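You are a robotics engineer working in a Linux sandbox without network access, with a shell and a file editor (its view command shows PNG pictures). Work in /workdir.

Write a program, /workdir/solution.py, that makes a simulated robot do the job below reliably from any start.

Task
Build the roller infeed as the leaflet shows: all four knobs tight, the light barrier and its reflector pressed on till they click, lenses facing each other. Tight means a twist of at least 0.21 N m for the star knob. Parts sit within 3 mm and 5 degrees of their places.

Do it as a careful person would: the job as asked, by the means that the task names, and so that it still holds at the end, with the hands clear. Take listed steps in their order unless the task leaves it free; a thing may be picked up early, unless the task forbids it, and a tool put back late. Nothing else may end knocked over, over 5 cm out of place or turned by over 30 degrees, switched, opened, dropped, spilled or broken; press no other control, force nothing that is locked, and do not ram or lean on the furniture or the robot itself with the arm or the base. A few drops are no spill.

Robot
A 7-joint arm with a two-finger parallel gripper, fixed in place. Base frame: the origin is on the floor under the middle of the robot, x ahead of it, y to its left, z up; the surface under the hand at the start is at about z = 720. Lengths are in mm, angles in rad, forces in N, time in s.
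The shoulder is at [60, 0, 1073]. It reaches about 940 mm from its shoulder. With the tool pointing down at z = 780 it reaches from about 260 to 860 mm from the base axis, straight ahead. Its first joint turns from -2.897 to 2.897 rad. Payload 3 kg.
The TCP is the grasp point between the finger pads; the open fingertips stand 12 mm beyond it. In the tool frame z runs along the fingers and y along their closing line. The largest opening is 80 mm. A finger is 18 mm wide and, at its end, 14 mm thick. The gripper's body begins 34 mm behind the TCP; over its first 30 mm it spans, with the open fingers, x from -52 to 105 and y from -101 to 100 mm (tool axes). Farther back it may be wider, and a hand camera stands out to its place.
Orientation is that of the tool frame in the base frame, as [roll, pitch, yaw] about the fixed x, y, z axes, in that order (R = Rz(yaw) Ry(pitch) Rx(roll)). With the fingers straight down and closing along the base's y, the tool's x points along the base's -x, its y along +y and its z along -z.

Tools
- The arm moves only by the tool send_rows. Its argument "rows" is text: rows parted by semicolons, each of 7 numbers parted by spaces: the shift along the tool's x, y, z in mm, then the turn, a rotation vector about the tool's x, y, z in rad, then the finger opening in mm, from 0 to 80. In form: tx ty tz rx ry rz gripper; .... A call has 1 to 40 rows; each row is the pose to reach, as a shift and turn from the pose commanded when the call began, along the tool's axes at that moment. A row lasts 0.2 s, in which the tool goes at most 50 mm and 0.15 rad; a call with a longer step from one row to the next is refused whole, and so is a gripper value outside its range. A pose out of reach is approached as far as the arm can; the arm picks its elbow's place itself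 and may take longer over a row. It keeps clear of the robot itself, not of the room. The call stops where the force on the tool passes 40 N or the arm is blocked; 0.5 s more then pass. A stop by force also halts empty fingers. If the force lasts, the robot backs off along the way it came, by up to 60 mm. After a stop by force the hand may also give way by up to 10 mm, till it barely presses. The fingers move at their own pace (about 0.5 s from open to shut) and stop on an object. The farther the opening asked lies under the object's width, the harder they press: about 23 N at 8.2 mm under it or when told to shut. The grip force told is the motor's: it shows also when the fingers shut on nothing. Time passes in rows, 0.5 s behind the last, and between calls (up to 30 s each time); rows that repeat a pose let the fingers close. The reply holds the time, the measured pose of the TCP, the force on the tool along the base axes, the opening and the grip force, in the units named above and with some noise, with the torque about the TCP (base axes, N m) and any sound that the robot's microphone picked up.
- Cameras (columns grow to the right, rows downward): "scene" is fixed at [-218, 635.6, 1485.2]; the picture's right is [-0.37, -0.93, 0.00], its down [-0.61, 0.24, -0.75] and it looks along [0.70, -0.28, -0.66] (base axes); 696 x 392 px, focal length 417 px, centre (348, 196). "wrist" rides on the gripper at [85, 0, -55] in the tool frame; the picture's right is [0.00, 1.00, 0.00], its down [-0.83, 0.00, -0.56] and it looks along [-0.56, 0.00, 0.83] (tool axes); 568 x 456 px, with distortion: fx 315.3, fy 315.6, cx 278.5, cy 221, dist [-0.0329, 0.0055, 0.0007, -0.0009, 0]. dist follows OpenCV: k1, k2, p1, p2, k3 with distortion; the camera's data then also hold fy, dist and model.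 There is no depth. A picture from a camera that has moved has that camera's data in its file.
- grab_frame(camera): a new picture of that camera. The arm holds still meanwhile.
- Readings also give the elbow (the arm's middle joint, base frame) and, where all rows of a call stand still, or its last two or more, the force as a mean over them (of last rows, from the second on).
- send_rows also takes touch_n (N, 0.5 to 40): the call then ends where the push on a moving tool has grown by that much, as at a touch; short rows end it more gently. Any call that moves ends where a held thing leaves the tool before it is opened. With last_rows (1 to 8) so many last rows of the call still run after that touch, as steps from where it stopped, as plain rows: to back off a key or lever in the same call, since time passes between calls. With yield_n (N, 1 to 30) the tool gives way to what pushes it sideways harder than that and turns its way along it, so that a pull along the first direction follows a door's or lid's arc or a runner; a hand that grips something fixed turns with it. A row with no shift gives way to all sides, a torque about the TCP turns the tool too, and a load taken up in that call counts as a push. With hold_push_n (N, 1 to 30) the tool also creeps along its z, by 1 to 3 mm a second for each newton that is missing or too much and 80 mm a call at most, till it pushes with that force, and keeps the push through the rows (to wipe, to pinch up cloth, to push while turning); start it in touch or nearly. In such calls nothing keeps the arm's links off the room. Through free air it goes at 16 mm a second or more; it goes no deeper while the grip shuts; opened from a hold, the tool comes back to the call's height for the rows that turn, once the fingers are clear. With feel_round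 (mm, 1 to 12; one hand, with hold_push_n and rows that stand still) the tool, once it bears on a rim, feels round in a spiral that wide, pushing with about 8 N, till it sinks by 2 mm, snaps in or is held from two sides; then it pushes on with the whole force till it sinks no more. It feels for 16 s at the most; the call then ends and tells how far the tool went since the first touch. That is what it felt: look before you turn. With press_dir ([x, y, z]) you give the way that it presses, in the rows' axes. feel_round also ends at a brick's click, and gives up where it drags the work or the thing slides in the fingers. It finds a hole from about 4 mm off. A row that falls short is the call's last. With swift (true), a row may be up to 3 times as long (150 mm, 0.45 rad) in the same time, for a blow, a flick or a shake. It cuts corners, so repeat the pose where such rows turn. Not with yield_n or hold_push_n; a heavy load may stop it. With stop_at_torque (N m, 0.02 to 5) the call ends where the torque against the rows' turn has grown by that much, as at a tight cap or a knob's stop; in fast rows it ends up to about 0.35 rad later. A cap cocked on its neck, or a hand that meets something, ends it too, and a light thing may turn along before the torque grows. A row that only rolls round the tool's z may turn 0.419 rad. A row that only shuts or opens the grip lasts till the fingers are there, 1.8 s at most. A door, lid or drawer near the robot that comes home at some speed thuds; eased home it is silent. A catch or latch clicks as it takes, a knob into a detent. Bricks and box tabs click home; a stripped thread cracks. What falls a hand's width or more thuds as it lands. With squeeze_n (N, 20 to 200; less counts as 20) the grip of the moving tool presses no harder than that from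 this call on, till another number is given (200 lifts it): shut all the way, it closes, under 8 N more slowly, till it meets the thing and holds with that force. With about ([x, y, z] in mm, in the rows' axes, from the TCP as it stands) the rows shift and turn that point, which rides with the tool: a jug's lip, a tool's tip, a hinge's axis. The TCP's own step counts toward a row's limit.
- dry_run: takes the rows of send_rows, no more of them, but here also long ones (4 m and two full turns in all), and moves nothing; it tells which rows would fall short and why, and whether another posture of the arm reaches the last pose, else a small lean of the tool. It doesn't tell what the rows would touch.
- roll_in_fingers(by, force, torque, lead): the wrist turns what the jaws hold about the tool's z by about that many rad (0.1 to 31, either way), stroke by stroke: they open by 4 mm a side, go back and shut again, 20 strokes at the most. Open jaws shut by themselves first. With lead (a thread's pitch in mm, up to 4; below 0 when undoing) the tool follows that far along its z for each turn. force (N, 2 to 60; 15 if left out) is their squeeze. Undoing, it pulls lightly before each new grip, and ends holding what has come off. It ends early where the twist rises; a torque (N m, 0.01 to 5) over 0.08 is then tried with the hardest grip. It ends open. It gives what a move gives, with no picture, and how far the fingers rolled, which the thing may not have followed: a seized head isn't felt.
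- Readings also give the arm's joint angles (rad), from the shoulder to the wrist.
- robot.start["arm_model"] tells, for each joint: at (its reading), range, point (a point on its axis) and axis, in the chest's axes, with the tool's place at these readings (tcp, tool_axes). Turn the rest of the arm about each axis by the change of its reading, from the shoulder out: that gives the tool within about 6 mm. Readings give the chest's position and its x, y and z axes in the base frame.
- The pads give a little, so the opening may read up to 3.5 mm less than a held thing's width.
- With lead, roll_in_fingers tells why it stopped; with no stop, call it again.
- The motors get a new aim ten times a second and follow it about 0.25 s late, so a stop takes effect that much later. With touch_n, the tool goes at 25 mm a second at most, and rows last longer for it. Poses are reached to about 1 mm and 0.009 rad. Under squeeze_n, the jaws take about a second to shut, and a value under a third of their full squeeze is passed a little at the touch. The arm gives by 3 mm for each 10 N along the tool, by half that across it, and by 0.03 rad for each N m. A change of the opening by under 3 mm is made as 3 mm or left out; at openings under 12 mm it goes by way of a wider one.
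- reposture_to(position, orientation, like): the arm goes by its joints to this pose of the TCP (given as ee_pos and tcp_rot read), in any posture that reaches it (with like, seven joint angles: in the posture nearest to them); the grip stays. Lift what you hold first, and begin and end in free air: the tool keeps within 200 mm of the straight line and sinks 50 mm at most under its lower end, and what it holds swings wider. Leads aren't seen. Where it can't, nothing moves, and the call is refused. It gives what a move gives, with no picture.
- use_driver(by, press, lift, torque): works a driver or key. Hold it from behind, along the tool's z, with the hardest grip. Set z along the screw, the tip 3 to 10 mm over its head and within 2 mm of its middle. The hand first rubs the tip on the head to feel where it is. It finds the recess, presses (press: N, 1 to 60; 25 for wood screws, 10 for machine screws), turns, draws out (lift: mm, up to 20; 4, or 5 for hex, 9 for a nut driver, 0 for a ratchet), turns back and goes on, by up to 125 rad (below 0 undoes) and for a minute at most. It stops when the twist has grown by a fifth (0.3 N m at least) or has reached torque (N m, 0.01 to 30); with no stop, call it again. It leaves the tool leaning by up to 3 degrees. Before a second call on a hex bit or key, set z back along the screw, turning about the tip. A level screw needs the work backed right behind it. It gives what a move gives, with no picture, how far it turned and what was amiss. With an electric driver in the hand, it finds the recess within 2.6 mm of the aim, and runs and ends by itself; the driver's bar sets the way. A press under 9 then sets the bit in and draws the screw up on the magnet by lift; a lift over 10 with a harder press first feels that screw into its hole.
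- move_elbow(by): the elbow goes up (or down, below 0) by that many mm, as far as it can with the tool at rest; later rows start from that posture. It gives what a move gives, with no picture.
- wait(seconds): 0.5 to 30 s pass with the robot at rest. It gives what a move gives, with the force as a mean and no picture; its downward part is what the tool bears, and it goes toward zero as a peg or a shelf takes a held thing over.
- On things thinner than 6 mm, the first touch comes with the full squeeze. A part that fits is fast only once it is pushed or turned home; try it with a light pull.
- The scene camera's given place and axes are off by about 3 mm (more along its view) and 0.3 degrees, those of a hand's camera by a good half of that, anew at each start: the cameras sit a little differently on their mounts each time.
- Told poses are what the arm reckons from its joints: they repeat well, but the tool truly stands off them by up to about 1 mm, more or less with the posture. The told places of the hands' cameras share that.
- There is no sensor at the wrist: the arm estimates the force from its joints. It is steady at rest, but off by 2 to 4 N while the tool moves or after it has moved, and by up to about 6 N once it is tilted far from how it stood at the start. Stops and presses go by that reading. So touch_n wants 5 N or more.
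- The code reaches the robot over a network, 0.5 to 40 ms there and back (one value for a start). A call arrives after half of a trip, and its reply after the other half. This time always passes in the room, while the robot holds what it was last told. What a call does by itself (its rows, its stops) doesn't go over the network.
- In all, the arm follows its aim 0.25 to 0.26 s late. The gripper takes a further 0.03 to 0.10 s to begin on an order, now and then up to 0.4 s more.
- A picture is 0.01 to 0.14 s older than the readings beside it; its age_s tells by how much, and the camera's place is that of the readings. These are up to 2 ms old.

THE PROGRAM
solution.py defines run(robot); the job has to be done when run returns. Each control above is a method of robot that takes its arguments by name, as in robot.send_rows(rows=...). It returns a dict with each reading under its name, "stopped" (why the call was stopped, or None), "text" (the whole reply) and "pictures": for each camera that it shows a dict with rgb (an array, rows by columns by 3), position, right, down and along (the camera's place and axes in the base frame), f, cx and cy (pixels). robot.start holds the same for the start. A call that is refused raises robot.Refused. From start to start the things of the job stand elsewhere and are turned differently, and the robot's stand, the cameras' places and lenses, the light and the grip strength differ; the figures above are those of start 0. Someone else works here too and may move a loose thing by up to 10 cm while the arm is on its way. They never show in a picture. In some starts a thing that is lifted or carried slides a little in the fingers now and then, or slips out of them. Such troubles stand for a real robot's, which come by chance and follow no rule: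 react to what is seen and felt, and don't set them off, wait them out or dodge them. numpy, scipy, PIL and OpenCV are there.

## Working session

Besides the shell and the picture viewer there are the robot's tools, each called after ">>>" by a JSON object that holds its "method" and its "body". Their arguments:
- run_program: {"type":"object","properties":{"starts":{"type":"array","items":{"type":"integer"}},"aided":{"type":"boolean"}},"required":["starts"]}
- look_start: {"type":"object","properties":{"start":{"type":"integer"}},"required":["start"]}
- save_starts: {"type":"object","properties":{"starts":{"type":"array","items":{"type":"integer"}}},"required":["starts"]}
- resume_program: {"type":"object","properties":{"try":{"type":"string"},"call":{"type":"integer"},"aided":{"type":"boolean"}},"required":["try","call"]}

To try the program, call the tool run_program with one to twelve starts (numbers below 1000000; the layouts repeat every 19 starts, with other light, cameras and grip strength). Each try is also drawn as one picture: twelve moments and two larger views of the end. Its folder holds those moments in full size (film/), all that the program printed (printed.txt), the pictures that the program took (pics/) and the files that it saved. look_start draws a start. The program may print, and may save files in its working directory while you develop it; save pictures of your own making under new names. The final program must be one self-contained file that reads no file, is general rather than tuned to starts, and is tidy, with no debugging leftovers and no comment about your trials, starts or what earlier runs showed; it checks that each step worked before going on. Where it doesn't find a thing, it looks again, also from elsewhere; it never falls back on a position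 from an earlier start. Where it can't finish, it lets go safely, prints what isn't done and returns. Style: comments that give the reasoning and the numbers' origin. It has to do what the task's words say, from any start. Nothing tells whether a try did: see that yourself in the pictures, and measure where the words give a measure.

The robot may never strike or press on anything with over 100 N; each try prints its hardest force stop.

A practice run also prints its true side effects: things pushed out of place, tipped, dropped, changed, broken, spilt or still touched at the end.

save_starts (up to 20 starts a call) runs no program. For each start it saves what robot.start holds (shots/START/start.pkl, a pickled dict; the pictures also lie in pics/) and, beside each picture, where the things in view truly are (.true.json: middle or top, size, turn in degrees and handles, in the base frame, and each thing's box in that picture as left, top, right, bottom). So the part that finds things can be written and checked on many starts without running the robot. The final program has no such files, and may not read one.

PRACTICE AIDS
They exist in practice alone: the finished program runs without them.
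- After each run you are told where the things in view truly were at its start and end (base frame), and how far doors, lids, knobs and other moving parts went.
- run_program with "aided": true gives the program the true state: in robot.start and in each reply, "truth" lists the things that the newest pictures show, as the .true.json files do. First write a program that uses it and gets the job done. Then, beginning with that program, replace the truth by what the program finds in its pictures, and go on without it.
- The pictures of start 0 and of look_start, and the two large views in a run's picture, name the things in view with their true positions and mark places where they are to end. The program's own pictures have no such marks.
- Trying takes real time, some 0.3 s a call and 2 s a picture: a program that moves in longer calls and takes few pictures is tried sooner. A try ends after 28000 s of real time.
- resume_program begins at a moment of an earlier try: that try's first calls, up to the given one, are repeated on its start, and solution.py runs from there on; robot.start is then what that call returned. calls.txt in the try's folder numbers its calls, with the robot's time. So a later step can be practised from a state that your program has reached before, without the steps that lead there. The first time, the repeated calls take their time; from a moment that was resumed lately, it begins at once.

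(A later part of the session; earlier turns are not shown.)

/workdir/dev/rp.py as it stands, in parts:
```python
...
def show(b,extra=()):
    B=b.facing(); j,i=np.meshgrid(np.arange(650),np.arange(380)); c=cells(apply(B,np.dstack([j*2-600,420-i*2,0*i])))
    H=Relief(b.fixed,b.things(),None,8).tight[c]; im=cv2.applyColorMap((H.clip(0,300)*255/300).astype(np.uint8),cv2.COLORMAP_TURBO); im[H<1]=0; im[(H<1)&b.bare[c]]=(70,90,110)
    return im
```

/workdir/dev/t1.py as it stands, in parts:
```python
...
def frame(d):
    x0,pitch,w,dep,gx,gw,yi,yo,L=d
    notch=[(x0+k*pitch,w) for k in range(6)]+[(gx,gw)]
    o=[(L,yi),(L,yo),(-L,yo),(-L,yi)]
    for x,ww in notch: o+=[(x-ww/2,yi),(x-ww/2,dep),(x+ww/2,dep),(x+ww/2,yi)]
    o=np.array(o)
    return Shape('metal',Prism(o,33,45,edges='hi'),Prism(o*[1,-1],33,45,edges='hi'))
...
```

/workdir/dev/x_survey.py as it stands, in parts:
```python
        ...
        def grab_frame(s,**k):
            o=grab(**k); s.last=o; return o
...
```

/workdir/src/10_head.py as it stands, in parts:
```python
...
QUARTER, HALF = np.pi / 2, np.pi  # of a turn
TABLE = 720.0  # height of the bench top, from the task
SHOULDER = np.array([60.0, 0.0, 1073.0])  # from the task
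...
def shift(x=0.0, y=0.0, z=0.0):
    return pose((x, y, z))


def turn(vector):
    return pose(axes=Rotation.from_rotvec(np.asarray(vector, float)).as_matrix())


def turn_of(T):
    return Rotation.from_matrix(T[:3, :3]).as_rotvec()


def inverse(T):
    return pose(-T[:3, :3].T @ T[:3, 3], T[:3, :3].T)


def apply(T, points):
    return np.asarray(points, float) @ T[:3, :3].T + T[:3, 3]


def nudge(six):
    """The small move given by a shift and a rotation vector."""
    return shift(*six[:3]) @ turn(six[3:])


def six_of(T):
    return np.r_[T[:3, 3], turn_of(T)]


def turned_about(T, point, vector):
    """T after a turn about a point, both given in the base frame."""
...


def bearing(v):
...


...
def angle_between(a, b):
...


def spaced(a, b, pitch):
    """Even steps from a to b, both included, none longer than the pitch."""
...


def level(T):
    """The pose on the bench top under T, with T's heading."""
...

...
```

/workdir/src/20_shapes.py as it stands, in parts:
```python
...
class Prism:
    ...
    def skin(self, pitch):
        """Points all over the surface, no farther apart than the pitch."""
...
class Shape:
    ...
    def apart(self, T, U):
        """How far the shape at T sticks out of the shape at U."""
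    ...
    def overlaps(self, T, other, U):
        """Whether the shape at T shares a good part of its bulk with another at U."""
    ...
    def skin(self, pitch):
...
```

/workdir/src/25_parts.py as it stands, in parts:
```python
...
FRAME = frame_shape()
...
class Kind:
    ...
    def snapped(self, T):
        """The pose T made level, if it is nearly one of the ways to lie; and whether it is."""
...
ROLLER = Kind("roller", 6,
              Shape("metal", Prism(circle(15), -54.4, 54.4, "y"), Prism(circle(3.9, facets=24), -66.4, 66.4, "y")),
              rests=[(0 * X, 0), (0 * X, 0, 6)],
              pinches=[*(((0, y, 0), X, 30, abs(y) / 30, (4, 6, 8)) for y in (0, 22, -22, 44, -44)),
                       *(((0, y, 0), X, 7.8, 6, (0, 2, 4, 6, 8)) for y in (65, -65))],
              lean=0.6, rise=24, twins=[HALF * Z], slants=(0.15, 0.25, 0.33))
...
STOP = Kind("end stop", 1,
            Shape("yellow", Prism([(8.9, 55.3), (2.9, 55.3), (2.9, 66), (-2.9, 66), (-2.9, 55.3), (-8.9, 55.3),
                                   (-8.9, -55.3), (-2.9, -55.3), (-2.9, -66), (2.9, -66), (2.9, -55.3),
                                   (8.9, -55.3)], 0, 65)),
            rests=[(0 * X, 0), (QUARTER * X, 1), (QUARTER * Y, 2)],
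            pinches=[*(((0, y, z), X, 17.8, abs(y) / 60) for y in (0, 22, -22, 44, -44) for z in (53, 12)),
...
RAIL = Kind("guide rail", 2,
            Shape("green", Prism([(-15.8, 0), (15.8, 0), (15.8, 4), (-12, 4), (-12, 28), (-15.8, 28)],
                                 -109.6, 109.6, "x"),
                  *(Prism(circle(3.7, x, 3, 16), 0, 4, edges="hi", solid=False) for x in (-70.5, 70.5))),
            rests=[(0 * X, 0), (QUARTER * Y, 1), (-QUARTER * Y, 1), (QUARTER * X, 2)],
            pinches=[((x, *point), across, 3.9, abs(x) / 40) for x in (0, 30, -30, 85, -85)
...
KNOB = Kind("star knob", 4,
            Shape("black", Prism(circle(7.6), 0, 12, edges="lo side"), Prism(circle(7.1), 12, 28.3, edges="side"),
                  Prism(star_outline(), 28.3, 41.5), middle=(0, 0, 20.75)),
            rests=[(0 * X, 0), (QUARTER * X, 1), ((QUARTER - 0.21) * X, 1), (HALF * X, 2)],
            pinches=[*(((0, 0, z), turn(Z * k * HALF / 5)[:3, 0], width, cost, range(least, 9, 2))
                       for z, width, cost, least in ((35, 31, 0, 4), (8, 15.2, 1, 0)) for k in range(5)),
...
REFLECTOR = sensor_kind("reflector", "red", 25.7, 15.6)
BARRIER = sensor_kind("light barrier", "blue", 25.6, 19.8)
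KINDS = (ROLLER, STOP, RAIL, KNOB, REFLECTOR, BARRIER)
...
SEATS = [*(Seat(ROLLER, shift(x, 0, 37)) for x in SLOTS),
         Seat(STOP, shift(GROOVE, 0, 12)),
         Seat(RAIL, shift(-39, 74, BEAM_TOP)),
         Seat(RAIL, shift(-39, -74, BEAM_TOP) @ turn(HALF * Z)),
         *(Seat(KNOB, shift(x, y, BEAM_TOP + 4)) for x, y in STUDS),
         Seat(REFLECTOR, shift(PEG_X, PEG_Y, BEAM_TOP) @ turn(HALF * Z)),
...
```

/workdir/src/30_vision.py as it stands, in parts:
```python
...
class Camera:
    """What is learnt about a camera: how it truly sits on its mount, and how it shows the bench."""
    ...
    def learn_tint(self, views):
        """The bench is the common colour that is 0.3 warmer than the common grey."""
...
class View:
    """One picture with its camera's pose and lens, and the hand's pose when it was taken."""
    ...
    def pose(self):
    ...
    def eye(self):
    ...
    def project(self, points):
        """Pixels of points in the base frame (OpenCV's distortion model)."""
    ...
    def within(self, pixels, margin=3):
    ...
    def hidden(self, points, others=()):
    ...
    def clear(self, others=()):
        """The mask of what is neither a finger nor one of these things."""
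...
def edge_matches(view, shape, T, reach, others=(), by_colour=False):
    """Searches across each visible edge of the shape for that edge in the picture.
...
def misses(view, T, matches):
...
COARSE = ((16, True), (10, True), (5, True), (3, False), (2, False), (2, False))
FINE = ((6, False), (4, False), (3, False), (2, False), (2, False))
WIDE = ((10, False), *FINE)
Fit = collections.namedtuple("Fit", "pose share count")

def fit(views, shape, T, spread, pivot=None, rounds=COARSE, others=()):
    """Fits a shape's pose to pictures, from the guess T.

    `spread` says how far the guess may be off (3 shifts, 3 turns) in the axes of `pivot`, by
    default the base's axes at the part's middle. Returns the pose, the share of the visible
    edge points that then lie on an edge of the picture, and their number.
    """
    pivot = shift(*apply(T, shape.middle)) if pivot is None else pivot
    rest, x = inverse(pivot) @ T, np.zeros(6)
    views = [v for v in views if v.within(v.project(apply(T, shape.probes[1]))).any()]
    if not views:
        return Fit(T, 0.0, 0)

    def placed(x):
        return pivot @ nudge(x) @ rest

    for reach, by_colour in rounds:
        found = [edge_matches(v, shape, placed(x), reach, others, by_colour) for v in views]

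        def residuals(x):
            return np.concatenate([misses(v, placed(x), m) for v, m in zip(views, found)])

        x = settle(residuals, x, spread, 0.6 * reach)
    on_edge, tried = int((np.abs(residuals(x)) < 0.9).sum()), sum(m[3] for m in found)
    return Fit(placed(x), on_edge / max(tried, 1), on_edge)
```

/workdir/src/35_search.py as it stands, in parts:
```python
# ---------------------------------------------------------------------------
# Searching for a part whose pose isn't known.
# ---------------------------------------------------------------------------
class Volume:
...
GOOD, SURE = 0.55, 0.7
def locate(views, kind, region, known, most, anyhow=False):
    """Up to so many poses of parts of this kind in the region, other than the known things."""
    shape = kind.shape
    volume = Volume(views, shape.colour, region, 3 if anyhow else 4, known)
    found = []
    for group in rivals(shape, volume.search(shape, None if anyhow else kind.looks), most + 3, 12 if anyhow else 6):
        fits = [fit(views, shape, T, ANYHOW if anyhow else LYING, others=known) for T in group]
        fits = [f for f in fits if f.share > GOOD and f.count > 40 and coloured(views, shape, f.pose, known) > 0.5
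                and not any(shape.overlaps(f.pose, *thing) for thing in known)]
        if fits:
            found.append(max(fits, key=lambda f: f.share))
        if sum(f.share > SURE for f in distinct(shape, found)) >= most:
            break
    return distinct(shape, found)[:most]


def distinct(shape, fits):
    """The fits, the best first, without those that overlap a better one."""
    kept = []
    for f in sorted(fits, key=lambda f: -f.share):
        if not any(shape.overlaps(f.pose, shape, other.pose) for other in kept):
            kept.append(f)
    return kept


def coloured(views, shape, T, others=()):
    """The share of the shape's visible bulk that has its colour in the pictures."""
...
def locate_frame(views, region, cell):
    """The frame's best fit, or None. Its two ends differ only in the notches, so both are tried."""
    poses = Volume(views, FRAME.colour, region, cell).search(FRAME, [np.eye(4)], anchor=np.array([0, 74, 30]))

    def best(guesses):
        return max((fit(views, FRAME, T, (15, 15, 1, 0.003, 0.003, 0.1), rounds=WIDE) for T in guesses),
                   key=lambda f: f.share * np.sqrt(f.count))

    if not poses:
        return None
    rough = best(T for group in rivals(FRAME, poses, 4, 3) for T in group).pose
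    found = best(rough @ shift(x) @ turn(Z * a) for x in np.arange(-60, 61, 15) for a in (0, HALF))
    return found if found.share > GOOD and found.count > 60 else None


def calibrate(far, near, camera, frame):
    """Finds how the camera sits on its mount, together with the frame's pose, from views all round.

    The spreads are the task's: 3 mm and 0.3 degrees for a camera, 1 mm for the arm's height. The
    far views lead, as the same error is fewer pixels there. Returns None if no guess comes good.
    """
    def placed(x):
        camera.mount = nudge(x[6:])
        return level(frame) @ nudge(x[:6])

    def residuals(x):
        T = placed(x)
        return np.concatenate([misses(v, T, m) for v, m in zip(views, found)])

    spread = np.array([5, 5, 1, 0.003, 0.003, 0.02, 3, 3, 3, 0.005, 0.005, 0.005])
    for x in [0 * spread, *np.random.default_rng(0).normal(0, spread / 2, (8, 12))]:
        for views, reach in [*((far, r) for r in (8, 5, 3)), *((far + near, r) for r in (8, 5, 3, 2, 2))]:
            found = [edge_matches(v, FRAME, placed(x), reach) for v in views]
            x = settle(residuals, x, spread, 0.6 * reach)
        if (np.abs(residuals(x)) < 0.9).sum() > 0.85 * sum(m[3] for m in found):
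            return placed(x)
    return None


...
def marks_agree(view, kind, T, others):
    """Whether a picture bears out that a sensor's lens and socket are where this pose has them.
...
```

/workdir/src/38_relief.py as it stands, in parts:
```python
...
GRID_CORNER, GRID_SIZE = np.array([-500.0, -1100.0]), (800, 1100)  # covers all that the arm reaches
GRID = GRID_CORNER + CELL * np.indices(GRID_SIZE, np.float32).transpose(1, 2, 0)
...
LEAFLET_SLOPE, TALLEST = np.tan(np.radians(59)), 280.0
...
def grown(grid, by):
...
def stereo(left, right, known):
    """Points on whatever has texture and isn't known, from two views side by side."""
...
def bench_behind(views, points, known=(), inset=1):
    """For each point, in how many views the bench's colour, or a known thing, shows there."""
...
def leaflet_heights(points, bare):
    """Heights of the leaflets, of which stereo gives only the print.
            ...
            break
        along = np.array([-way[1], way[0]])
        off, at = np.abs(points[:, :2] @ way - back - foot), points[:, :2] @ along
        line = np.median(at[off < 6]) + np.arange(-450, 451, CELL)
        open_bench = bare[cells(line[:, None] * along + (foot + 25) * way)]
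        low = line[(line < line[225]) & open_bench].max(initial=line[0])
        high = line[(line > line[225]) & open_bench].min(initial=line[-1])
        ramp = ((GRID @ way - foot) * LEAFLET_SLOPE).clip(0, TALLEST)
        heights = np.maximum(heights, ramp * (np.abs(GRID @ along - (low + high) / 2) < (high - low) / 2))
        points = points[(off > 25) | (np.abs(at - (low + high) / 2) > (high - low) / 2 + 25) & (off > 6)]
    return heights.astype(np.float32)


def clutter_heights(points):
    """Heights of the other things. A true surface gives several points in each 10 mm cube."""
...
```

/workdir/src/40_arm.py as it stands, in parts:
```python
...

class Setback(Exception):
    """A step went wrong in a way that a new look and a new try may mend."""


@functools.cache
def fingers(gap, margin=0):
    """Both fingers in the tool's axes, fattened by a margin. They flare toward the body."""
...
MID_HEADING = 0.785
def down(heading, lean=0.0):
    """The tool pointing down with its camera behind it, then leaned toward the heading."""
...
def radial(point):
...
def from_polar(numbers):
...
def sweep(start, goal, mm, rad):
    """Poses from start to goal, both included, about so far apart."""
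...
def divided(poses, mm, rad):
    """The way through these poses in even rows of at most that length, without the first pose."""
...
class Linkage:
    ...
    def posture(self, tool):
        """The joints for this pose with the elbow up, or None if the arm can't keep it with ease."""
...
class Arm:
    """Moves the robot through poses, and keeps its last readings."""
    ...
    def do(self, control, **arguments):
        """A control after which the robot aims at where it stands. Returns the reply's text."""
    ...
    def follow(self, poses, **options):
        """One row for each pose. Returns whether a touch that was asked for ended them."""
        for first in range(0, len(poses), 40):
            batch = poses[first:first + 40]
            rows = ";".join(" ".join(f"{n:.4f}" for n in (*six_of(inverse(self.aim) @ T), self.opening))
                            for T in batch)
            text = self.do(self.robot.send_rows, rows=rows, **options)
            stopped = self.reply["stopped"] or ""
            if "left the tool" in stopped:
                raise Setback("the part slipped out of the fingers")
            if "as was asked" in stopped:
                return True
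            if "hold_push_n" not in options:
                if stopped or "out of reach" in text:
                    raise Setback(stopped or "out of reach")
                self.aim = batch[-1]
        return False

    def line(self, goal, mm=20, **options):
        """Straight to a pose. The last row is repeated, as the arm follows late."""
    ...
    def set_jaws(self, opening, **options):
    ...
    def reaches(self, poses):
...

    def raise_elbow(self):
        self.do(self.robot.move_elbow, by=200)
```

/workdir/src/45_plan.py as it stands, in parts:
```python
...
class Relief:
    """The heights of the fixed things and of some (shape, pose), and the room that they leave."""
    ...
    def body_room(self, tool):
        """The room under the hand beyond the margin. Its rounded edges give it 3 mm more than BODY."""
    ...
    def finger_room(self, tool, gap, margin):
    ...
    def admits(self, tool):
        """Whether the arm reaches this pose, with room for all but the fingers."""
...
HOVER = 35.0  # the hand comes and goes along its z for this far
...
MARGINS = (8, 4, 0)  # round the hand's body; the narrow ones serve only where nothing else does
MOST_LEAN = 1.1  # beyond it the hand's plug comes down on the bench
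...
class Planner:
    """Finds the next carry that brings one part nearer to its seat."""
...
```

```bash
cd /workdir; python - <<'E'
p='src/30_vision.py'; s=open(p).read()
s=s.replace('"pose share count"','"pose share tried"').replace("edge points that then lie on an edge of the picture, and their number.","edge points that then lie on an edge of the picture, and how many were tried.")
s=s.replace("return Fit(placed(x), on_edge / max(tried, 1), on_edge)","return Fit(placed(x), on_edge / max(tried, 1), tried)")
open(p,'w').write(s)
p='src/35_search.py'; s=open(p).read()
s=s.replace('''        fits = [f for f in fits if f.share > GOOD and f.count > 40 and coloured(views, shape, f.pose, known) > 0.5
                and not any(shape.overlaps(f.pose, *thing) for thing in known)]
''','''        fits = [f for f in fits if f.tried > 55 and credible(views, shape, f, known)]
''')
s=s.replace('''def distinct(shape, fits):''','''def credible(views, shape, found, known):
    """Whether a fit lies on edges, has the right colour and keeps out of the known things."""
    return (found.share > GOOD and coloured(views, shape, found.pose, known) > 0.5
            and not any(shape.overlaps(found.pose, *thing) for thing in known))


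def distinct(shape, fits):''')
s=s.replace("f.share * np.sqrt(f.count)","f.share ** 3 * f.tried").replace("found.count > 60","found.tried > 90")
open(p,'w').write(s)
p='src/38_relief.py'; s=open(p).read()
s=s.replace('''        heights = np.maximum(heights, ramp * (np.abs(GRID @ along - (low + high) / 2) < (high - low) / 2))
''','''        if high - low > 100 and points[off < 6, 2].std() > 25:  # not a sliver, nor a low heap
            heights = np.maximum(heights, ramp * (np.abs(GRID @ along - (low + high) / 2) < (high - low) / 2))
''')
open(p,'w').write(s)
p='src/40_arm.py'; s=open(p).read()
s=s.replace('''    def raise_elbow(self):
        self.do(self.robot.move_elbow, by=200)
''','''    def raise_elbow(self):
        self.do(self.robot.move_elbow, by=200)

    def straighten(self):
        """Undoes the elbow's drift to one side, since the plans count on it being up."""
        joints = self.linkage.posture(self.aim)
        if joints is not None and np.abs(joints - self.joints).max() > 0.3:
            self.do(self.robot.reposture_to, position=self.aim[:3, 3].tolist(), like=joints.tolist(),
                    orientation=Rotation.from_matrix(self.aim[:3, :3]).as_euler("xyz").tolist())
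''')
open(p,'w').write(s)
E
cat > src/50_bench.py <<'E'
# ---------------------------------------------------------------------------
# The bench: what is known to be where, and the looks that find it out.
# ---------------------------------------------------------------------------

class Part:
    """A part that isn't yet counted as mounted. `fast` once it is felt to be tight or clicked home."""

    def __init__(self, kind, T):
        self.kind, self.pose, self.fast = kind, kind.snapped(T)[0], False

    @property
    def middle(self):
        return apply(self.pose, self.kind.shape.middle)


class Bench:
    def __init__(self, robot):
        self.robot, self.arm, self.camera = robot, Arm(robot), Camera()
        self.frame = None
        self.loose, self.mounted = [], []  # parts; seats
        self.fixed = np.full(GRID_SIZE, TALLEST, np.float32)  # nothing is free before it is seen
        self.spots = None  # places 30 mm apart with bare bench all round

    def things(self, but=None):
        """(shape, pose) of all that is known, the frame first, but for one part."""
        if self.frame is None:
            return []
        return [(FRAME, self.frame), *((s.kind.shape, self.frame @ s.pose) for s in self.mounted),
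                *((p.kind.shape, p.pose) for p in self.loose if p is not but)]

    def relief(self, but=None, margin=MARGINS[0]):
        return Relief(self.fixed, self.things(but), self.arm.linkage, margin)

    def travel(self, goal, part=None, hold=None):
        """Goes to a pose over all that is in the way, perhaps carrying a part."""
        arm = self.arm
        load = np.zeros((0, 3)) if part is None else apply(inverse(hold.pose), part.kind.shape.skin(6))
        way = self.relief(part).way(arm.aim, goal, max(arm.gap, arm.opening), load)
        rows = [*divided(way, 20 if part else 40, 0.12), goal]
        if not arm.reaches(rows):
            arm.raise_elbow()
            if not arm.reaches(rows):
                raise Setback("the arm doesn't reach along that way")
        arm.follow(rows)

    def look(self):
        arm = self.arm
        picture = self.robot.grab_frame(camera="wrist")["pictures"]["wrist"]
        return View(picture, self.camera, arm.tool, [(fingers(round(arm.gap), 2), arm.tool)])

    def look_at(self, point, distance, pitch, heading=None):
        """A view of a point, as nearly as there is room from this distance, slant and heading."""
        arm, relief = self.arm, self.relief()
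        heading = radial(point) if heading is None else heading
        changes = itertools.product(np.arange(-6, 6) * HALF / 6, (0, 0.2, -0.2, 0.4, -0.4, 0.6), (1, 1.25, 1.6, 2))
        for swing, tip, factor in sorted(changes, key=lambda c: abs(c[0]) + 2 * abs(c[1]) + 2 * c[2]):
            axes = down(heading + swing, pitch + tip - angle_between(arm.camera[:3, 2], Z))
            camera = axes @ arm.camera
            tool = shift(*(point - factor * distance * camera[:3, 2] - camera[:3, 3])) @ axes
            if relief.finger_room(tool, 80, 2) > 20 and relief.body_room(tool) > 15 and relief.admits(tool):
                self.travel(tool)
                arm.straighten()
                if arm.opening < 80:
                    arm.set_jaws(80)
                return self.look()
        raise Setback("no room to look from")

    def find_frame(self):
        """Finds the frame roughly. The arm may hide it from the scene camera, so it steps aside."""
        for way in (None, 0.0, -1.2, 1.2, -0.6, 0.6):
            if way is not None:
                self.travel(from_polar([480, way, TABLE + 360, 0, 0, 0]))
            view = View(self.robot.grab_frame(camera="scene")["pictures"]["scene"], Camera())
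            view.camera.learn_tint([view])
            if found := locate_frame([view], (shift(300, 0, TABLE), (1300, 1900, 56)), 7):
                self.frame = found.pose
                return
        raise Setback("the frame isn't to be seen")

    def facing(self):
        """The frame's place on the bench, with y away from the robot."""
        T = level(self.frame)
        return T if T[:3, 1] @ (T[:3, 3] - SHOULDER) > 0 else T @ turn(HALF * Z)

    def survey(self):
        """Views of the bench round the frame: a far row, which shows the leaflets, and a near one."""
        T = self.facing()
        columns = np.linspace(-400, 400, 5) * (1 if apply(inverse(T), self.arm.tool[:3, 3])[0] < 0 else -1)
        for x, y, distance, pitch in [*((x, 150, 480, 0.55) for x in columns),
                                      *((x, -140, 410, 0.15) for x in columns[::-1])]:
            yield self.look_at(apply(T, [x, y, 0]), distance, pitch)

    def beside(self, view):
        """A second view for stereo. The step slants, as stereo is blind to lines along it and print runs level."""
        self.arm.line(shift(*view.told[:3, :3] @ [24, -20, 0]) @ self.arm.aim, 40)
        return self.look()

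    def map_fixed(self, pairs):
        """Maps all that isn't a known thing, and where the bench is bare."""
        views, known = [left for left, _ in pairs], self.things()
        points = np.vstack([stereo(left, right, known) for left, right in pairs])
        points = points[points[:, 2] > TABLE + 15]
        points = points[bench_behind(views, points, known, 3) == 0]
        floor = np.c_[GRID.reshape(-1, 2), np.full(GRID[..., 0].size, TABLE)]
        bare = (bench_behind(views, floor, known) > 1).reshape(GRID_SIZE)
        leaflets, clutter = leaflet_heights(points, bare), clutter_heights(points)
        self.fixed = np.where(grown(leaflets, 60) > 0, leaflets, clutter)
        self.spots = GRID[::15, ::15][grown(np.uint8(~bare), 26)[::15, ::15] == 0]

    def explore(self):
        """Finds the frame, calibrates the wrist camera on it, and finds the parts."""
        self.find_frame()
        pairs = [(view, self.beside(view)) for view in self.survey()]
        views = [left for left, _ in pairs]
        self.camera.learn_tint(views)
        found = locate_frame(views, (self.facing(), (700, 600, 55)), 5)
        if not found:
            raise Setback("the frame isn't where the scene camera showed it")
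        self.frame = level(found.pose)
        self.map_fixed(pairs)
        middle = self.facing()[:3, 3]
        around = [self.look_at(middle, 260, 0.55, radial(middle) + swing) for swing in (-1.57, 0, 1.57, 3.0)]
        self.frame = calibrate(views, around, self.camera, self.frame)
        self.find_missing(views, self.whole())
        self.map_fixed(pairs)

    def whole(self):
        """The region in which the kit is laid out, with 10 cm to spare."""
        return self.facing() @ shift(40, -30), (1150, 720, 72)

    def missing(self, kind):
        return kind.count - sum(thing.kind is kind for thing in [*self.loose, *self.mounted])

    def find_missing(self, views, region, anyhow=False):
        """Adds the missing parts that these views show. Returns whether all are known now."""
        for kind in filter(self.missing, KINDS):
            self.loose += [Part(kind, found.pose)
                           for found in locate(views, kind, region, self.things(), self.missing(kind), anyhow)]
        return not any(map(self.missing, KINDS))

    def confirm(self, part, views):
        """Refits a part to new views. Returns whether the last of them shows it there.

        One view tells depth poorly, so the part keeps its height and tilt unless others fit better.
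        """
        shape, others = part.kind.shape, self.things(part)
        flat, free = (fit(views, shape, part.pose, spread, others=others)
                      for spread in ((8, 8, 0.02, 0.0003, 0.0003, 0.3), (8, 8, 3, 0.05, 0.05, 0.3)))
        T = (free if free.share > flat.share + 0.06 else flat).pose
        if not credible(views[-1:], shape, agreement(views[-1:], shape, T, others), others):
            return False
        part.pose = T
        return True

    def frame_in(self, view, others=()):
        """The frame's pose as one close view shows it, which cancels the errors of arm and camera there."""
        others = [*self.things()[1:], *others]
        found = fit([view], FRAME, self.frame, (1, 1, 0.5, 0.002, 0.002, 0.005), rounds=FINE, others=others)
        if found.share < GOOD and found.tried > 40:
            raise Setback("the frame isn't where it was")
        return found.pose

    def review(self, views):
        """Refits the frame, and forgets the parts that these views ought to show but don't."""
        found = fit(views, FRAME, self.frame, (5, 5, 0.02, 0.0001, 0.0001, 0.02), rounds=WIDE, others=self.things()[1:])
        if found.tried > 150:
            if found.share < GOOD:
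                found = locate_frame(views, (self.facing(), (700, 600, 55)), 5) or found
            self.frame = found.pose
        for part in list(self.loose):
            corners = apply(part.pose, part.kind.shape.corners)
            showing = [view for view in views if view.within(view.project(corners), 10).all()
                       and view.hidden(corners, self.things(part)).mean() < 0.5]
            if showing and not self.confirm(part, showing):
                self.loose.remove(part)

    def search(self, point):
        """Brings what is known up to date round a place where something went wrong; if need be, everywhere."""
        if self.search_round(point):
            return
        views = list(self.survey())
        self.review(views)
        if not self.find_missing(views, self.whole()):
            self.search_round(self.frame[:3, 3])

    def search_round(self, point):
        point = np.r_[point[:2], TABLE]
        views = [self.look_at(point + 30 * Z, 280, 0.5, radial(point) + swing) for swing in (-1.2, 0.4, 2.0)]
        self.review(views)
        return (self.find_missing(views, (shift(*point), (480, 480, 72)))
                or self.find_missing(views, (shift(*point), (420, 420, 120)), anyhow=True))

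    def read_marks(self, part, view):
        """Turns a sensor's pose so that its lens and socket are where they are seen."""
        kind, axes = part.kind, part.pose[:3, :3]
        doubts = [part.pose @ flip for flip in kind.alike]
        heading = bearing(axes[:, 2] if abs(axes[2, 2]) < 0.7 else axes[:, 1])
        against = np.zeros(len(doubts))
        for swing in (0, HALF, QUARTER, -QUARTER, None):
            against += [not marks_agree(view, kind, T, self.things(part)) for T in doubts]
            least, second = np.sort(against)[:2]
            if second > 2 * least or swing is None and second > least:
                part.pose = doubts[against.argmin()]
                return
            if swing is not None:
                view = self.look_at(part.middle, 170, 0.7, heading + swing)
        raise Setback("its lens and socket can't be told")


E
cat > src/60_job.py <<'E'
# ---------------------------------------------------------------------------
# The job.
# ---------------------------------------------------------------------------

TRIES = 16  # for one seat. A part needs up to three carries, and each slip as many again
IN_PLACE = 2.5  # mm. A part that isn't home stands at least 9 mm proud
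LOBE = HALF / 5  # the jaws fit a knob's star at every such turn
KNOB_GRIP = 42.0  # the TCP over a knob's seat: the fingertips then pass over the rail's flange
# Squeezed so, the jaws slide over the lobes at about 0.5 N m: twice the task's twist, and
# well under what the thread bears.
KNOB_SQUEEZE = 25


class Job:
    def __init__(self, robot):
        self.bench = Bench(robot)
        self.arm = self.bench.arm
        self.part = self.hold = None  # what the hand holds, and how
        self.misses = 0  # how often this hold failed at the seat
        self.focus = None  # where the work is going on

    def build(self):
        self.bench.explore()
        for seat in SEATS:
            self.fill(seat)

    def fill(self, seat):
        """Works on one seat till a picture shows its part in place, and it is fast where it should be."""
        bench, upset = self.bench, False
        for _ in range(TRIES):
            try:
                if upset:
                    self.recover()
                upset, part = False, self.occupant(seat)
                if part and (part.fast or seat.kind in (ROLLER, STOP, RAIL)):
                    bench.loose.remove(part)
                    bench.mounted.append(seat)
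                    return
                if part and seat.kind is KNOB:
                    self.screw(part, seat)
                else:
                    self.carry(seat)
            except (Setback, bench.robot.Refused) as why:
                print(f"{seat.kind.name}: {why}")
                upset = True
        raise Setback(f"no try with the {seat.kind.name} worked")

    def occupant(self, seat):
        """The part that sits in the seat, if any. A knob does once it stands on its stud."""
        T = self.bench.frame @ seat.pose
        for part in self.bench.loose:
            if part.kind is seat.kind and part is not self.part:
                off = inverse(T) @ part.pose
                if (np.hypot(*off[:2, 3]) < IN_PLACE and abs(off[2, 3]) < 9 and off[2, 2] > 0.99 if part.kind is KNOB
                        else part.kind.shape.apart(part.pose, T) < IN_PLACE):
                    return part
        return None

    def recover(self):
        """After a setback: keeps what the hand still holds, or else backs off and looks round."""
        arm = self.arm
        if self.part and self.grips():
            return
        if self.part:
            self.bench.loose.remove(self.part)
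            self.part, self.focus = None, arm.tool[:3, 3]
        elif arm.opening == 0:
            arm.set_jaws(arm.gap + 10)
        arm.line(arm.aim @ shift(z=-HOVER), 8, touch_n=15)
        self.bench.search(self.focus)

    def grips(self):
        """Whether the opening suits the held width; the pads give by up to 3.5 mm."""
        return max(1.2, self.hold.width - 4.5) < self.arm.gap < self.hold.width + 3

    # Choosing.

    def plan(self, parts, seat, least=0, spots=None):
        """(part, move) for the part that gets to the seat with the fewest stopovers, or None."""
        bench = self.bench
        spots = bench.spots if spots is None else spots
        for margin in MARGINS:
            planners = [Planner(seat.kind, bench.relief(part, margin), spots, bench.frame @ seat.pose)
                        for part in parts]
            for stops, (part, planner) in itertools.product(range(least, 4), zip(parts, planners)):
                if move := planner.plan(part.pose, stops, self.hold if part is self.part else None):
                    return part, move
        return None

    def choose(self, seat):
        """The part to carry next, and the function that plans for it.

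        A part that the seat's own part would wall in goes first, to a spot farther off. So does
        one that has fallen on the frame.
        """
        bench, place = self.bench, apply(self.bench.frame, seat.pose[:3, 3])
        far = bench.spots[np.linalg.norm(bench.spots - place[:2], axis=1) > 170]
        for part in bench.loose:
            if part.kind is not seat.kind and np.linalg.norm(part.middle - place) < 150:
                later = next(s for s in SEATS if s.kind is part.kind)
                bench.mounted.append(seat)
                walled_in = not self.plan([part], later)
                bench.mounted.pop()
                if walled_in and self.plan([part], later, 1, far):
                    return part, lambda: self.plan([part], later, 1, far)
        parts = sorted((p for p in bench.loose if p.kind is seat.kind), key=lambda p: np.linalg.norm(p.middle - place))
        fallen = [p for p in parts if (np.abs(apply(inverse(bench.frame), p.middle)[:2]) < (155, 90)).all()]
        self.focus = parts[0].middle if parts else place
        if not parts:
            raise Setback("none is to be seen")
        part = (self.plan(fallen, seat) or self.plan(parts, seat) or parts)[0]
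        return part, lambda: self.plan([part], seat)

    # Carrying.

    def carry(self, seat):
        """Takes a part one carry nearer to its seat."""
        if self.part is None:
            move = self.take(*self.choose(seat))
            if move is None:
                return
        else:
            self.part.pose = self.arm.tool @ inverse(self.hold.pose)
            own = seat if seat.kind is self.part.kind else next(s for s in SEATS if s.kind is self.part.kind)
            planned = self.plan([self.part], own, int(self.misses > 2 or own is not seat))
            if not planned:
                raise Setback("no place to set it down")
            move = planned[1]
        self.deliver(move, seat)

    def take(self, part, plan):
        """Looks at the part, plans, grips and lifts it. Returns the move, or None if the part holds fast."""
        bench, arm = self.bench, self.arm
        self.focus = part.middle
        planned = plan()
        heading = bearing((part.pose @ planned[1].hold.coming)[:3, 1]) - QUARTER if planned else None
        views = [bench.look_at(part.middle, 190, 0.55, heading)]
        if not bench.confirm(part, views):
            raise Setback("it isn't where it was")
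        if part.kind in (REFLECTOR, BARRIER):
            bench.read_marks(part, views[0])
        planned = plan()
        if not planned:
            raise Setback("the hand has no room to take it")
        move = planned[1]
        arm.opening = move.take
        bench.travel(part.pose @ move.hold.coming @ shift(z=-HOVER))
        if not bench.confirm(part, [*views, bench.look()]):
            raise Setback("it isn't where it was")
        tool = part.pose @ move.hold.coming
        for _ in range(2):  # the force reading drifts, so one touch may be false
            if not arm.follow(divided([arm.aim, *([tool @ shift(z=-HOVER + 5)] * (_ == 0)), tool], 6, 0.1) + [tool], touch_n=8):
                break
        off = six_of(inverse(tool) @ arm.tool)
        if off[2] < -3:
            raise Setback("the hand met something on its way down")
        arm.set_jaws(0, squeeze_n=200)
        # The pads have centred the part and turned it flat to themselves.
        self.part, self.misses = part, 0
        self.hold = move.hold._replace(pose=move.hold.pose @ nudge(off * [1, 0, 1, 0, 1, 0]))
        if not self.grips():
            self.part = None
            raise Setback("the jaws didn't close on it as they should")
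        return move if self.lift(20, move) else None

    def lift(self, by, move):
        """Lifts the held part with a light pull. If it holds fast, lets go and returns False."""
        arm, height = self.arm, self.arm.tool[2, 3]
        if arm.line(shift(z=by) @ arm.aim, 5, touch_n=12) and arm.tool[2, 3] < height + 6:
            self.part.fast = self.part.kind in (REFLECTOR, BARRIER)
            self.release(self.arm.gap + 8, shift(z=height - arm.tool[2, 3]) @ arm.tool @ inverse(self.hold.pose))
            return False
        return True

    def release(self, opening, T):
        """Lets go of the part at T, backs off and checks that it stays there."""
        part, arm = self.part, self.arm
        part.pose, self.part, self.focus = T, None, T[:3, 3]
        arm.set_jaws(opening)
        arm.line(arm.aim @ shift(z=-HOVER), 8)
        if not self.bench.confirm(part, [self.bench.look()]):
            raise Setback("it didn't stay as it was set down")

    def see_hold(self, view):
        """Refits the part in the fingers, where it can only slide and turn flat on the pads."""
        shape, tool = self.part.kind.shape, self.arm.tool
        guesses = [np.eye(4), *(turn(Y * angle) @ shift(z=z) for angle in (0, 0.2, -0.2, 0.4, -0.4) for z in (0, 6))]
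        fits = []
        for guess in guesses:
            fits.append(fit([view], shape, tool @ guess @ inverse(self.hold.pose), (2, 0.3, 2, 0.01, 0.1, 0.01),
                            pivot=tool, rounds=COARSE if fits else WIDE))
            if fits[-1].share > 0.8:
                break
        found = max(fits, key=lambda f: f.share)
        if found.share < GOOD:
            self.misses += 1
            raise Setback("how it sits in the fingers can't be told")
        self.part.pose = found.pose
        self.hold = self.hold._replace(pose=inverse(found.pose) @ tool)

    def line_up(self, move):
        """Brings the held part just over its goal. Returns the goal as the last picture shows it."""
        bench, arm, part = self.bench, self.arm, self.part
        rise, goal = part.kind.rise + 4 if move.seated else 8, move.goal
        most_lean = part.kind.lean if move.seated else MOST_LEAN + 0.05
        relief = bench.relief(part, 0)
        bench.travel(shift(z=rise + 12) @ goal @ self.hold.pose, part, self.hold)
        for _ in range(4):
            view = bench.look()
            self.see_hold(view)
            if move.seated:
                goal = bench.frame_in(view) @ inverse(bench.frame) @ move.goal
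            tool = goal @ self.hold.pose
            if angle_between(tool[:3, 2], -Z) > most_lean or not relief.admits(tool):
                raise Setback("it has turned in the fingers")
            off = part.kind.shape.apart(part.pose, shift(z=rise) @ goal)
            arm.line(shift(z=rise) @ tool, 8)
            if off < 2:
                break
        return goal

    def over(self, goal):
        """How far the held part stands over its goal."""
        return self.arm.tool[2, 3] - (goal @ self.hold.pose)[2, 3]

    def lower(self, goal, expected):
        """Lowers the held part till it touches, which should be about so far over its goal."""
        for _ in range(2):  # the force reading drifts, so one touch may be false
            self.arm.line(shift(z=-5) @ goal @ self.hold.pose, 2, touch_n=6)
            if self.over(goal) < expected + IN_PLACE:
                break

    def feel_in(self, force):
        """Feels round for the way in, and pushes the part down it. Returns whether it clicked."""
        arm = self.arm
        arm.follow([arm.aim] * 3, hold_push_n=force, feel_round=3, press_dir=(-arm.aim[2, :3]).tolist())
        return "snap" in arm.reply["text"].partition("heard")[2]

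    def deliver(self, move, seat):
        """Sets the held part down, or into its seat."""
        part, kind = self.part, self.part.kind
        if move.seated and kind is KNOB:
            headings = self.free_turn(part, seat)
            heading = bearing((move.goal @ self.hold.pose)[:3, 1]) - QUARTER
            move = move._replace(goal=move.goal @ turn(Z * (headings[0] - heading)))
        goal = self.line_up(move)
        if not move.seated:
            self.lower(goal, 1.5)
            home = self.over(goal) < 6
        elif kind is KNOB:
            self.lower(goal, 6.5)
            home = self.start_thread(goal, headings)
        elif kind in (REFLECTOR, BARRIER):
            self.lower(goal, 11)
            part.fast = home = self.feel_in(22) or self.feel_in(32)
        else:
            self.lower(goal, 0)
            if self.over(goal) > IN_PLACE:
                self.feel_in(10)
            home = self.over(goal) < IN_PLACE
        if home:
            T = self.arm.tool @ inverse(self.hold.pose)
            self.release(move.leave, T if move.seated and kind is KNOB else goal)
        elif self.lift(kind.rise, move):
            self.misses += 1
            raise Setback("it didn't go home")

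    # The knobs.

    def free_turn(self, knob, seat):
        """The longest clockwise run of headings, a quarter lobe apart, at which the hand has room on this knob."""
        place = apply(self.bench.frame @ seat.pose, KNOB_GRIP * Z)
        headings = radial(place) + MID_HEADING - LOBE / 4 * np.arange(-16, 17)
        for margin in MARGINS:
            relief = self.bench.relief(knob, margin)
            runs = itertools.groupby(headings, lambda heading: relief.admits(shift(*place) @ down(heading)))
            run = max((list(run) for free, run in runs if free), key=len, default=[])
            if len(run) > 8:
                return run[max(len(run) - 25, 0) // 2:][:25]
        raise Setback("the hand has no room to turn it")

    def twist(self, axis, angle, **options):
        """Turns the hand clockwise about an upright axis through a point."""
        arm = self.arm
        return arm.follow([turned_about(arm.aim, axis, -Z * a) for a in spaced(0, angle, 0.14)[1:]], **options)

    def start_thread(self, goal, headings):
        """Gives the knob its first turn on the stud. Returns whether the thread has caught."""
        self.arm.set_jaws(0, squeeze_n=KNOB_SQUEEZE)
        self.twist(goal[:3, 3], headings[0] - headings[-1])
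        return self.over(goal) < 9

    def see_star(self, knob):
        """Refits a knob on its stud."""
        view, others = self.bench.look(), self.bench.things(knob)
        found = max((fit([view], KNOB.shape, knob.pose @ turn(Z * angle), (1, 1, 3, 0.01, 0.01, 0.3), others=others)
                     for angle in np.array([0, 2, -2]) * LOBE / 3), key=lambda f: f.share)
        if not credible([view], KNOB.shape, found, others):
            raise Setback("it isn't on its stud")
        knob.pose = found.pose

    def screw(self, knob, seat):
        """Runs the knob down its stud, stroke by stroke, till a firm stroke leaves the star behind."""
        bench, arm = self.bench, self.arm
        headings, opening = self.free_turn(knob, seat), 46
        stroke = (len(headings) - 5) // 4 * LOBE
        place = apply(bench.frame @ seat.pose, KNOB_GRIP * Z)
        self.focus = place

        def start():
            return shift(*place) @ down(headings[0] - (headings[0] - bearing(knob.pose[:3, 1])) % LOBE + QUARTER % LOBE * 0)

        def turn_by(angle, **options):
            arm.follow([*divided(sweep(arm.aim, start(), 10, 0.1), 10, 0.14), start()])
            arm.set_jaws(0, squeeze_n=KNOB_SQUEEZE)
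            stopped = self.twist(place, angle, **options)
            arm.set_jaws(opening)
            return stopped

        arm.opening = opening
        bench.travel(shift(z=25) @ start())
        self.see_star(knob)
        arm.line(shift(z=25) @ start())
        arm.line(start(), 6)
        for _ in range(8):
            height = apply(inverse(bench.frame @ seat.pose), knob.pose[:3, 3])[2]
            for _ in range(int((max(height, 0) + 1) * 2 * np.pi / stroke) + 1):  # the pitch is 1 mm
                if turn_by(stroke, stop_at_torque=0.35):
                    break
            self.see_star(knob)
            before = knob.pose
            turn_by(0.7)
            self.see_star(knob)
            followed = (0.28 - turn_of(inverse(before) @ knob.pose)[2]) % (2 * LOBE) - 0.28
            height = apply(inverse(bench.frame @ seat.pose), knob.pose[:3, 3])[2]
            if followed < 0.5 and height < IN_PLACE:
                knob.fast = True
                arm.line(arm.aim @ shift(z=-HOVER), 8)
                return
        raise Setback("it doesn't get tight")

    # Leaving.

    def leave(self):
        """Sets down what is still held, and takes the hand clear."""
        arm = self.arm
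        if self.part and self.grips():
            arm.line(shift(z=TABLE - arm.aim[2, 3]) @ arm.aim, 5, touch_n=6)
        if arm.opening == 0:
            arm.set_jaws(min(arm.gap + 10, 80))
            arm.line(arm.aim @ shift(z=-HOVER), 8)
        self.bench.travel(from_polar([480, radial(arm.aim[:3, 3]), TABLE + 330, 0, 0, 0]))


def run(robot):
    job = Job(robot)
    for step in (job.build, job.leave):
        try:
            step()
        except (Setback, robot.Refused) as why:
            print(f"Stopped: {why}.")
    undone = [seat.kind.name for seat in SEATS[len(job.bench.mounted):]]
    print("Not mounted: " + ", ".join(undone) + "." if undone else "The roller infeed is built.")
E
python - <<'E'
p='/workdir/src/30_vision.py'; s=open(p).read()
a=s.index("    on_edge, tried = int((np.abs(residuals(x)) < 0.9)")
s=s[:a]+'''    return agreement(views, shape, placed(x), others)


def agreement(views, shape, T, others=()):
    """The share of the shape's visible edge points that lie on an edge in the pictures, and their number."""
    found = [edge_matches(v, shape, T, 2, others) for v in views]
    tried = sum(m[3] for m in found)
    return Fit(T, sum((np.abs(misses(v, T, m)) < 0.9).sum() for v, m in zip(views, found)) / max(tried, 1), tried)


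'''
s=s.replace('''default the base's axes at the part's middle. Returns the pose, the share of the visible
    edge points that then lie on an edge of the picture, and how many were tried.''','''default the base's axes at the part's middle.''')
open(p,'w').write(s)
p='/workdir/src/35_search.py'; s=open(p).read()
s=s.replace('''        if (np.abs(residuals(x)) < 0.9).sum() > 0.85 * sum(m[3] for m in found):
            return placed(x)
    return None''','''        if agreement(near, FRAME, placed(x)).share > 0.8:
            return placed(x)
    raise Setback("the pictures of the frame don't agree")''').replace(" Returns None if no guess comes good.","")
open(p,'w').write(s)
p='/workdir/src/40_arm.py'; s=open(p).read()
blk='''class Setback(Exception):
    """A step went wrong in a way that a new look and a new try may mend."""


'''
s=s.replace(blk,'')
s=s.replace('''if "as was asked" in stopped:''','''if "asked" in stopped:''').replace("Returns whether a touch that was asked for ended them.","Returns whether a touch or twist that was asked for ended them.")
open(p,'w').write(s)
p='/workdir/src/10_head.py'; s=open(p).read()
s=s.replace('''# ---------------------------------------------------------------------------
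# Poses''','\n'+blk+'''# ---------------------------------------------------------------------------
# Poses''')
open(p,'w').write(s)
E
grep -n "slipped" -B3 -A6 src/40_arm.py; grep -h -m2 "left the tool" -B12 runs/01[0-2]_start0/log.txt | tail -32
```

```text
142-            text = self.do(self.robot.send_rows, rows=rows, **options)
143-            stopped = self.reply["stopped"] or ""
144-            if "left the tool" in stopped:
145:                raise Setback("the part slipped out of the fingers")
146-            if "asked" in stopped:
147-                return True
148-            if "hold_push_n" not in options:
149-                if stopped or "out of reach" in text:
150-                    raise Setback(stopped or "out of reach")
151-                self.aim = batch[-1]
clock: 84.4
ee_pos: [477.5, 371.6, 829.1]
tcp_rot: [-3.131, -0.007, 3.086]
force: [-1.2, 0.3, 0.3]
ft_torque: [-0.08, -0.07, 0.05]
finger_gap: 0.0
grip_force: 18.2
joint angles: [0.546, 0.438, 0.175, 2.175, -0.147, 0.552, 0.887]
elbow: [229.9, 120.0, 1324.9]
joints allow a turn about the tool's z of: [1.92, -5.061]
chest position: [0.3, -0.1, 1072.9]
chest axes: [[1.0, 0.0, -0.0001], [0.0, 1.0, 0.0], [0.0001, 0.0, 1.0]]
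stopped in row 20: the held thing left the tool; the commanded pose is now the measured one
--
clock: 85.4
ee_pos: [522.4, 133.6, 804.3]
tcp_rot: [-2.362, -0.133, -1.354]
force: [-1.1, -0.6, 0.2]
ft_torque: [0.2, -0.06, 0.13]
finger_gap: 0.0
grip_force: 17.9
joint angles: [1.99, 1.471, -1.133, 2.525, 2.608, 0.702, -2.847]
elbow: [-1.1, 320.9, 1070.0]
joints allow a turn about the tool's z of: [5.76, -1.047]
chest position: [0.2, -0.1, 1072.9]
chest axes: [[1.0, 0.0, 0.0], [0.0, 1.0, 0.0], [0.0, 0.0, 1.0]]
stopped in row 21: the held thing left the tool; the commanded pose is now the measured one
```

```bash
cd /workdir; python - <<'E'
p='src/60_job.py'; s=open(p).read()
s=s.replace('''        for _ in range(2):  # the force reading drifts, so one touch may be false
            if not arm.follow(divided([arm.aim, *([tool @ shift(z=-HOVER + 5)] * (_ == 0)), tool], 6, 0.1) + [tool], touch_n=8):
                break
''','''        if arm.follow([*divided([arm.aim, tool @ shift(z=8 - HOVER), tool], 5, 0.1), tool], touch_n=8):
            arm.line(tool, 3, touch_n=8)  # the force reading drifts, so one touch may be false
''')
s=s.replace(" + QUARTER % LOBE * 0)",")")
s=s.replace('''    def see_star(self, knob):
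        """Refits a knob on its stud."""
        view, others = self.bench.look(), self.bench.things(knob)
        found = max((fit([view], KNOB.shape, knob.pose @ turn(Z * angle), (1, 1, 3, 0.01, 0.01, 0.3), others=others)
                     for angle in np.array([0, 2, -2]) * LOBE / 3), key=lambda f: f.share)
        if not credible([view], KNOB.shape, found, others):
            raise Setback("it isn't on its stud")
        knob.pose = found.pose
''','''    def see_star(self, knob, seat):
        """Refits a knob on its stud. Returns its height over its seat."""
        view, others, T = self.bench.look(), self.bench.things(knob), self.bench.frame @ seat.pose
        found = max((fit([view], KNOB.shape, T @ shift(z=z) @ turn(Z * k * 2 * LOBE / 3), (1, 1, 3, 0.01, 0.01, 0.3),
                         others=others) for z in (0, 5) for k in range(3)), key=lambda f: f.share)
        if not credible([view], KNOB.shape, found, others):
            raise Setback("it isn't on its stud")
        knob.pose = found.pose
        return found.pose[2, 3] - T[2, 3]
''')
s=s.replace('''        self.see_star(knob)
        arm.line(shift(z=25) @ start())
        arm.line(start(), 6)
        for _ in range(8):
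            height = apply(inverse(bench.frame @ seat.pose), knob.pose[:3, 3])[2]
''','''        height = self.see_star(knob, seat)
        arm.line(shift(z=25) @ start())
        if arm.line(start(), 5, touch_n=10):
            raise Setback("the hand met something on its way down")
        for _ in range(8):
''').replace('''            self.see_star(knob)
            before = knob.pose
            turn_by(0.7)
            self.see_star(knob)
''','''            self.see_star(knob, seat)
            before = knob.pose
            turn_by(0.7)
            height = self.see_star(knob, seat)
''').replace('''            height = apply(inverse(bench.frame @ seat.pose), knob.pose[:3, 3])[2]
            if followed''','''            if followed''')
open(p,'w').write(s)
E
ls runs/024_start50/ | head -8; ls runs/024_start50/pics | head -6; head -c 700 runs/024_start50/pics/$(ls runs/024_start50/pics | grep json | sed -n 3p); head -5 runs/024_start50/calls.txt; du -sh runs; df -h /workdir | tail -1
```

```text
cal.pkl
calls.txt
film
film.png
pics
printed.txt
solution.py
view000.pkl
000_scene.json
000_scene.png
000_wrist.json
000_wrist.png
002_wrist.json
002_wrist.png
{"position": [270.2, 573.0, 1129.5], "right": [-0.9409, 0.3387, -0.0011], "down": [0.2889, 0.8043, 0.5193], "along": [0.1769, 0.4883, -0.8546], "f": 315.3, "cx": 278.5, "cy": 221.0, "fy": 315.6, "dist": [-0.0329, 0.0055, 0.0007, -0.0009, 0], "model": "radial", "age_s": 0.118}1 4.5 s send_rows
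2 4.6 s grab_frame
3 5.5 s send_rows
4 5.5 s grab_frame
5 7.3 s send_rows
1.4G	runs
/dev/vda        252G  3.3G   78G   4% /
```

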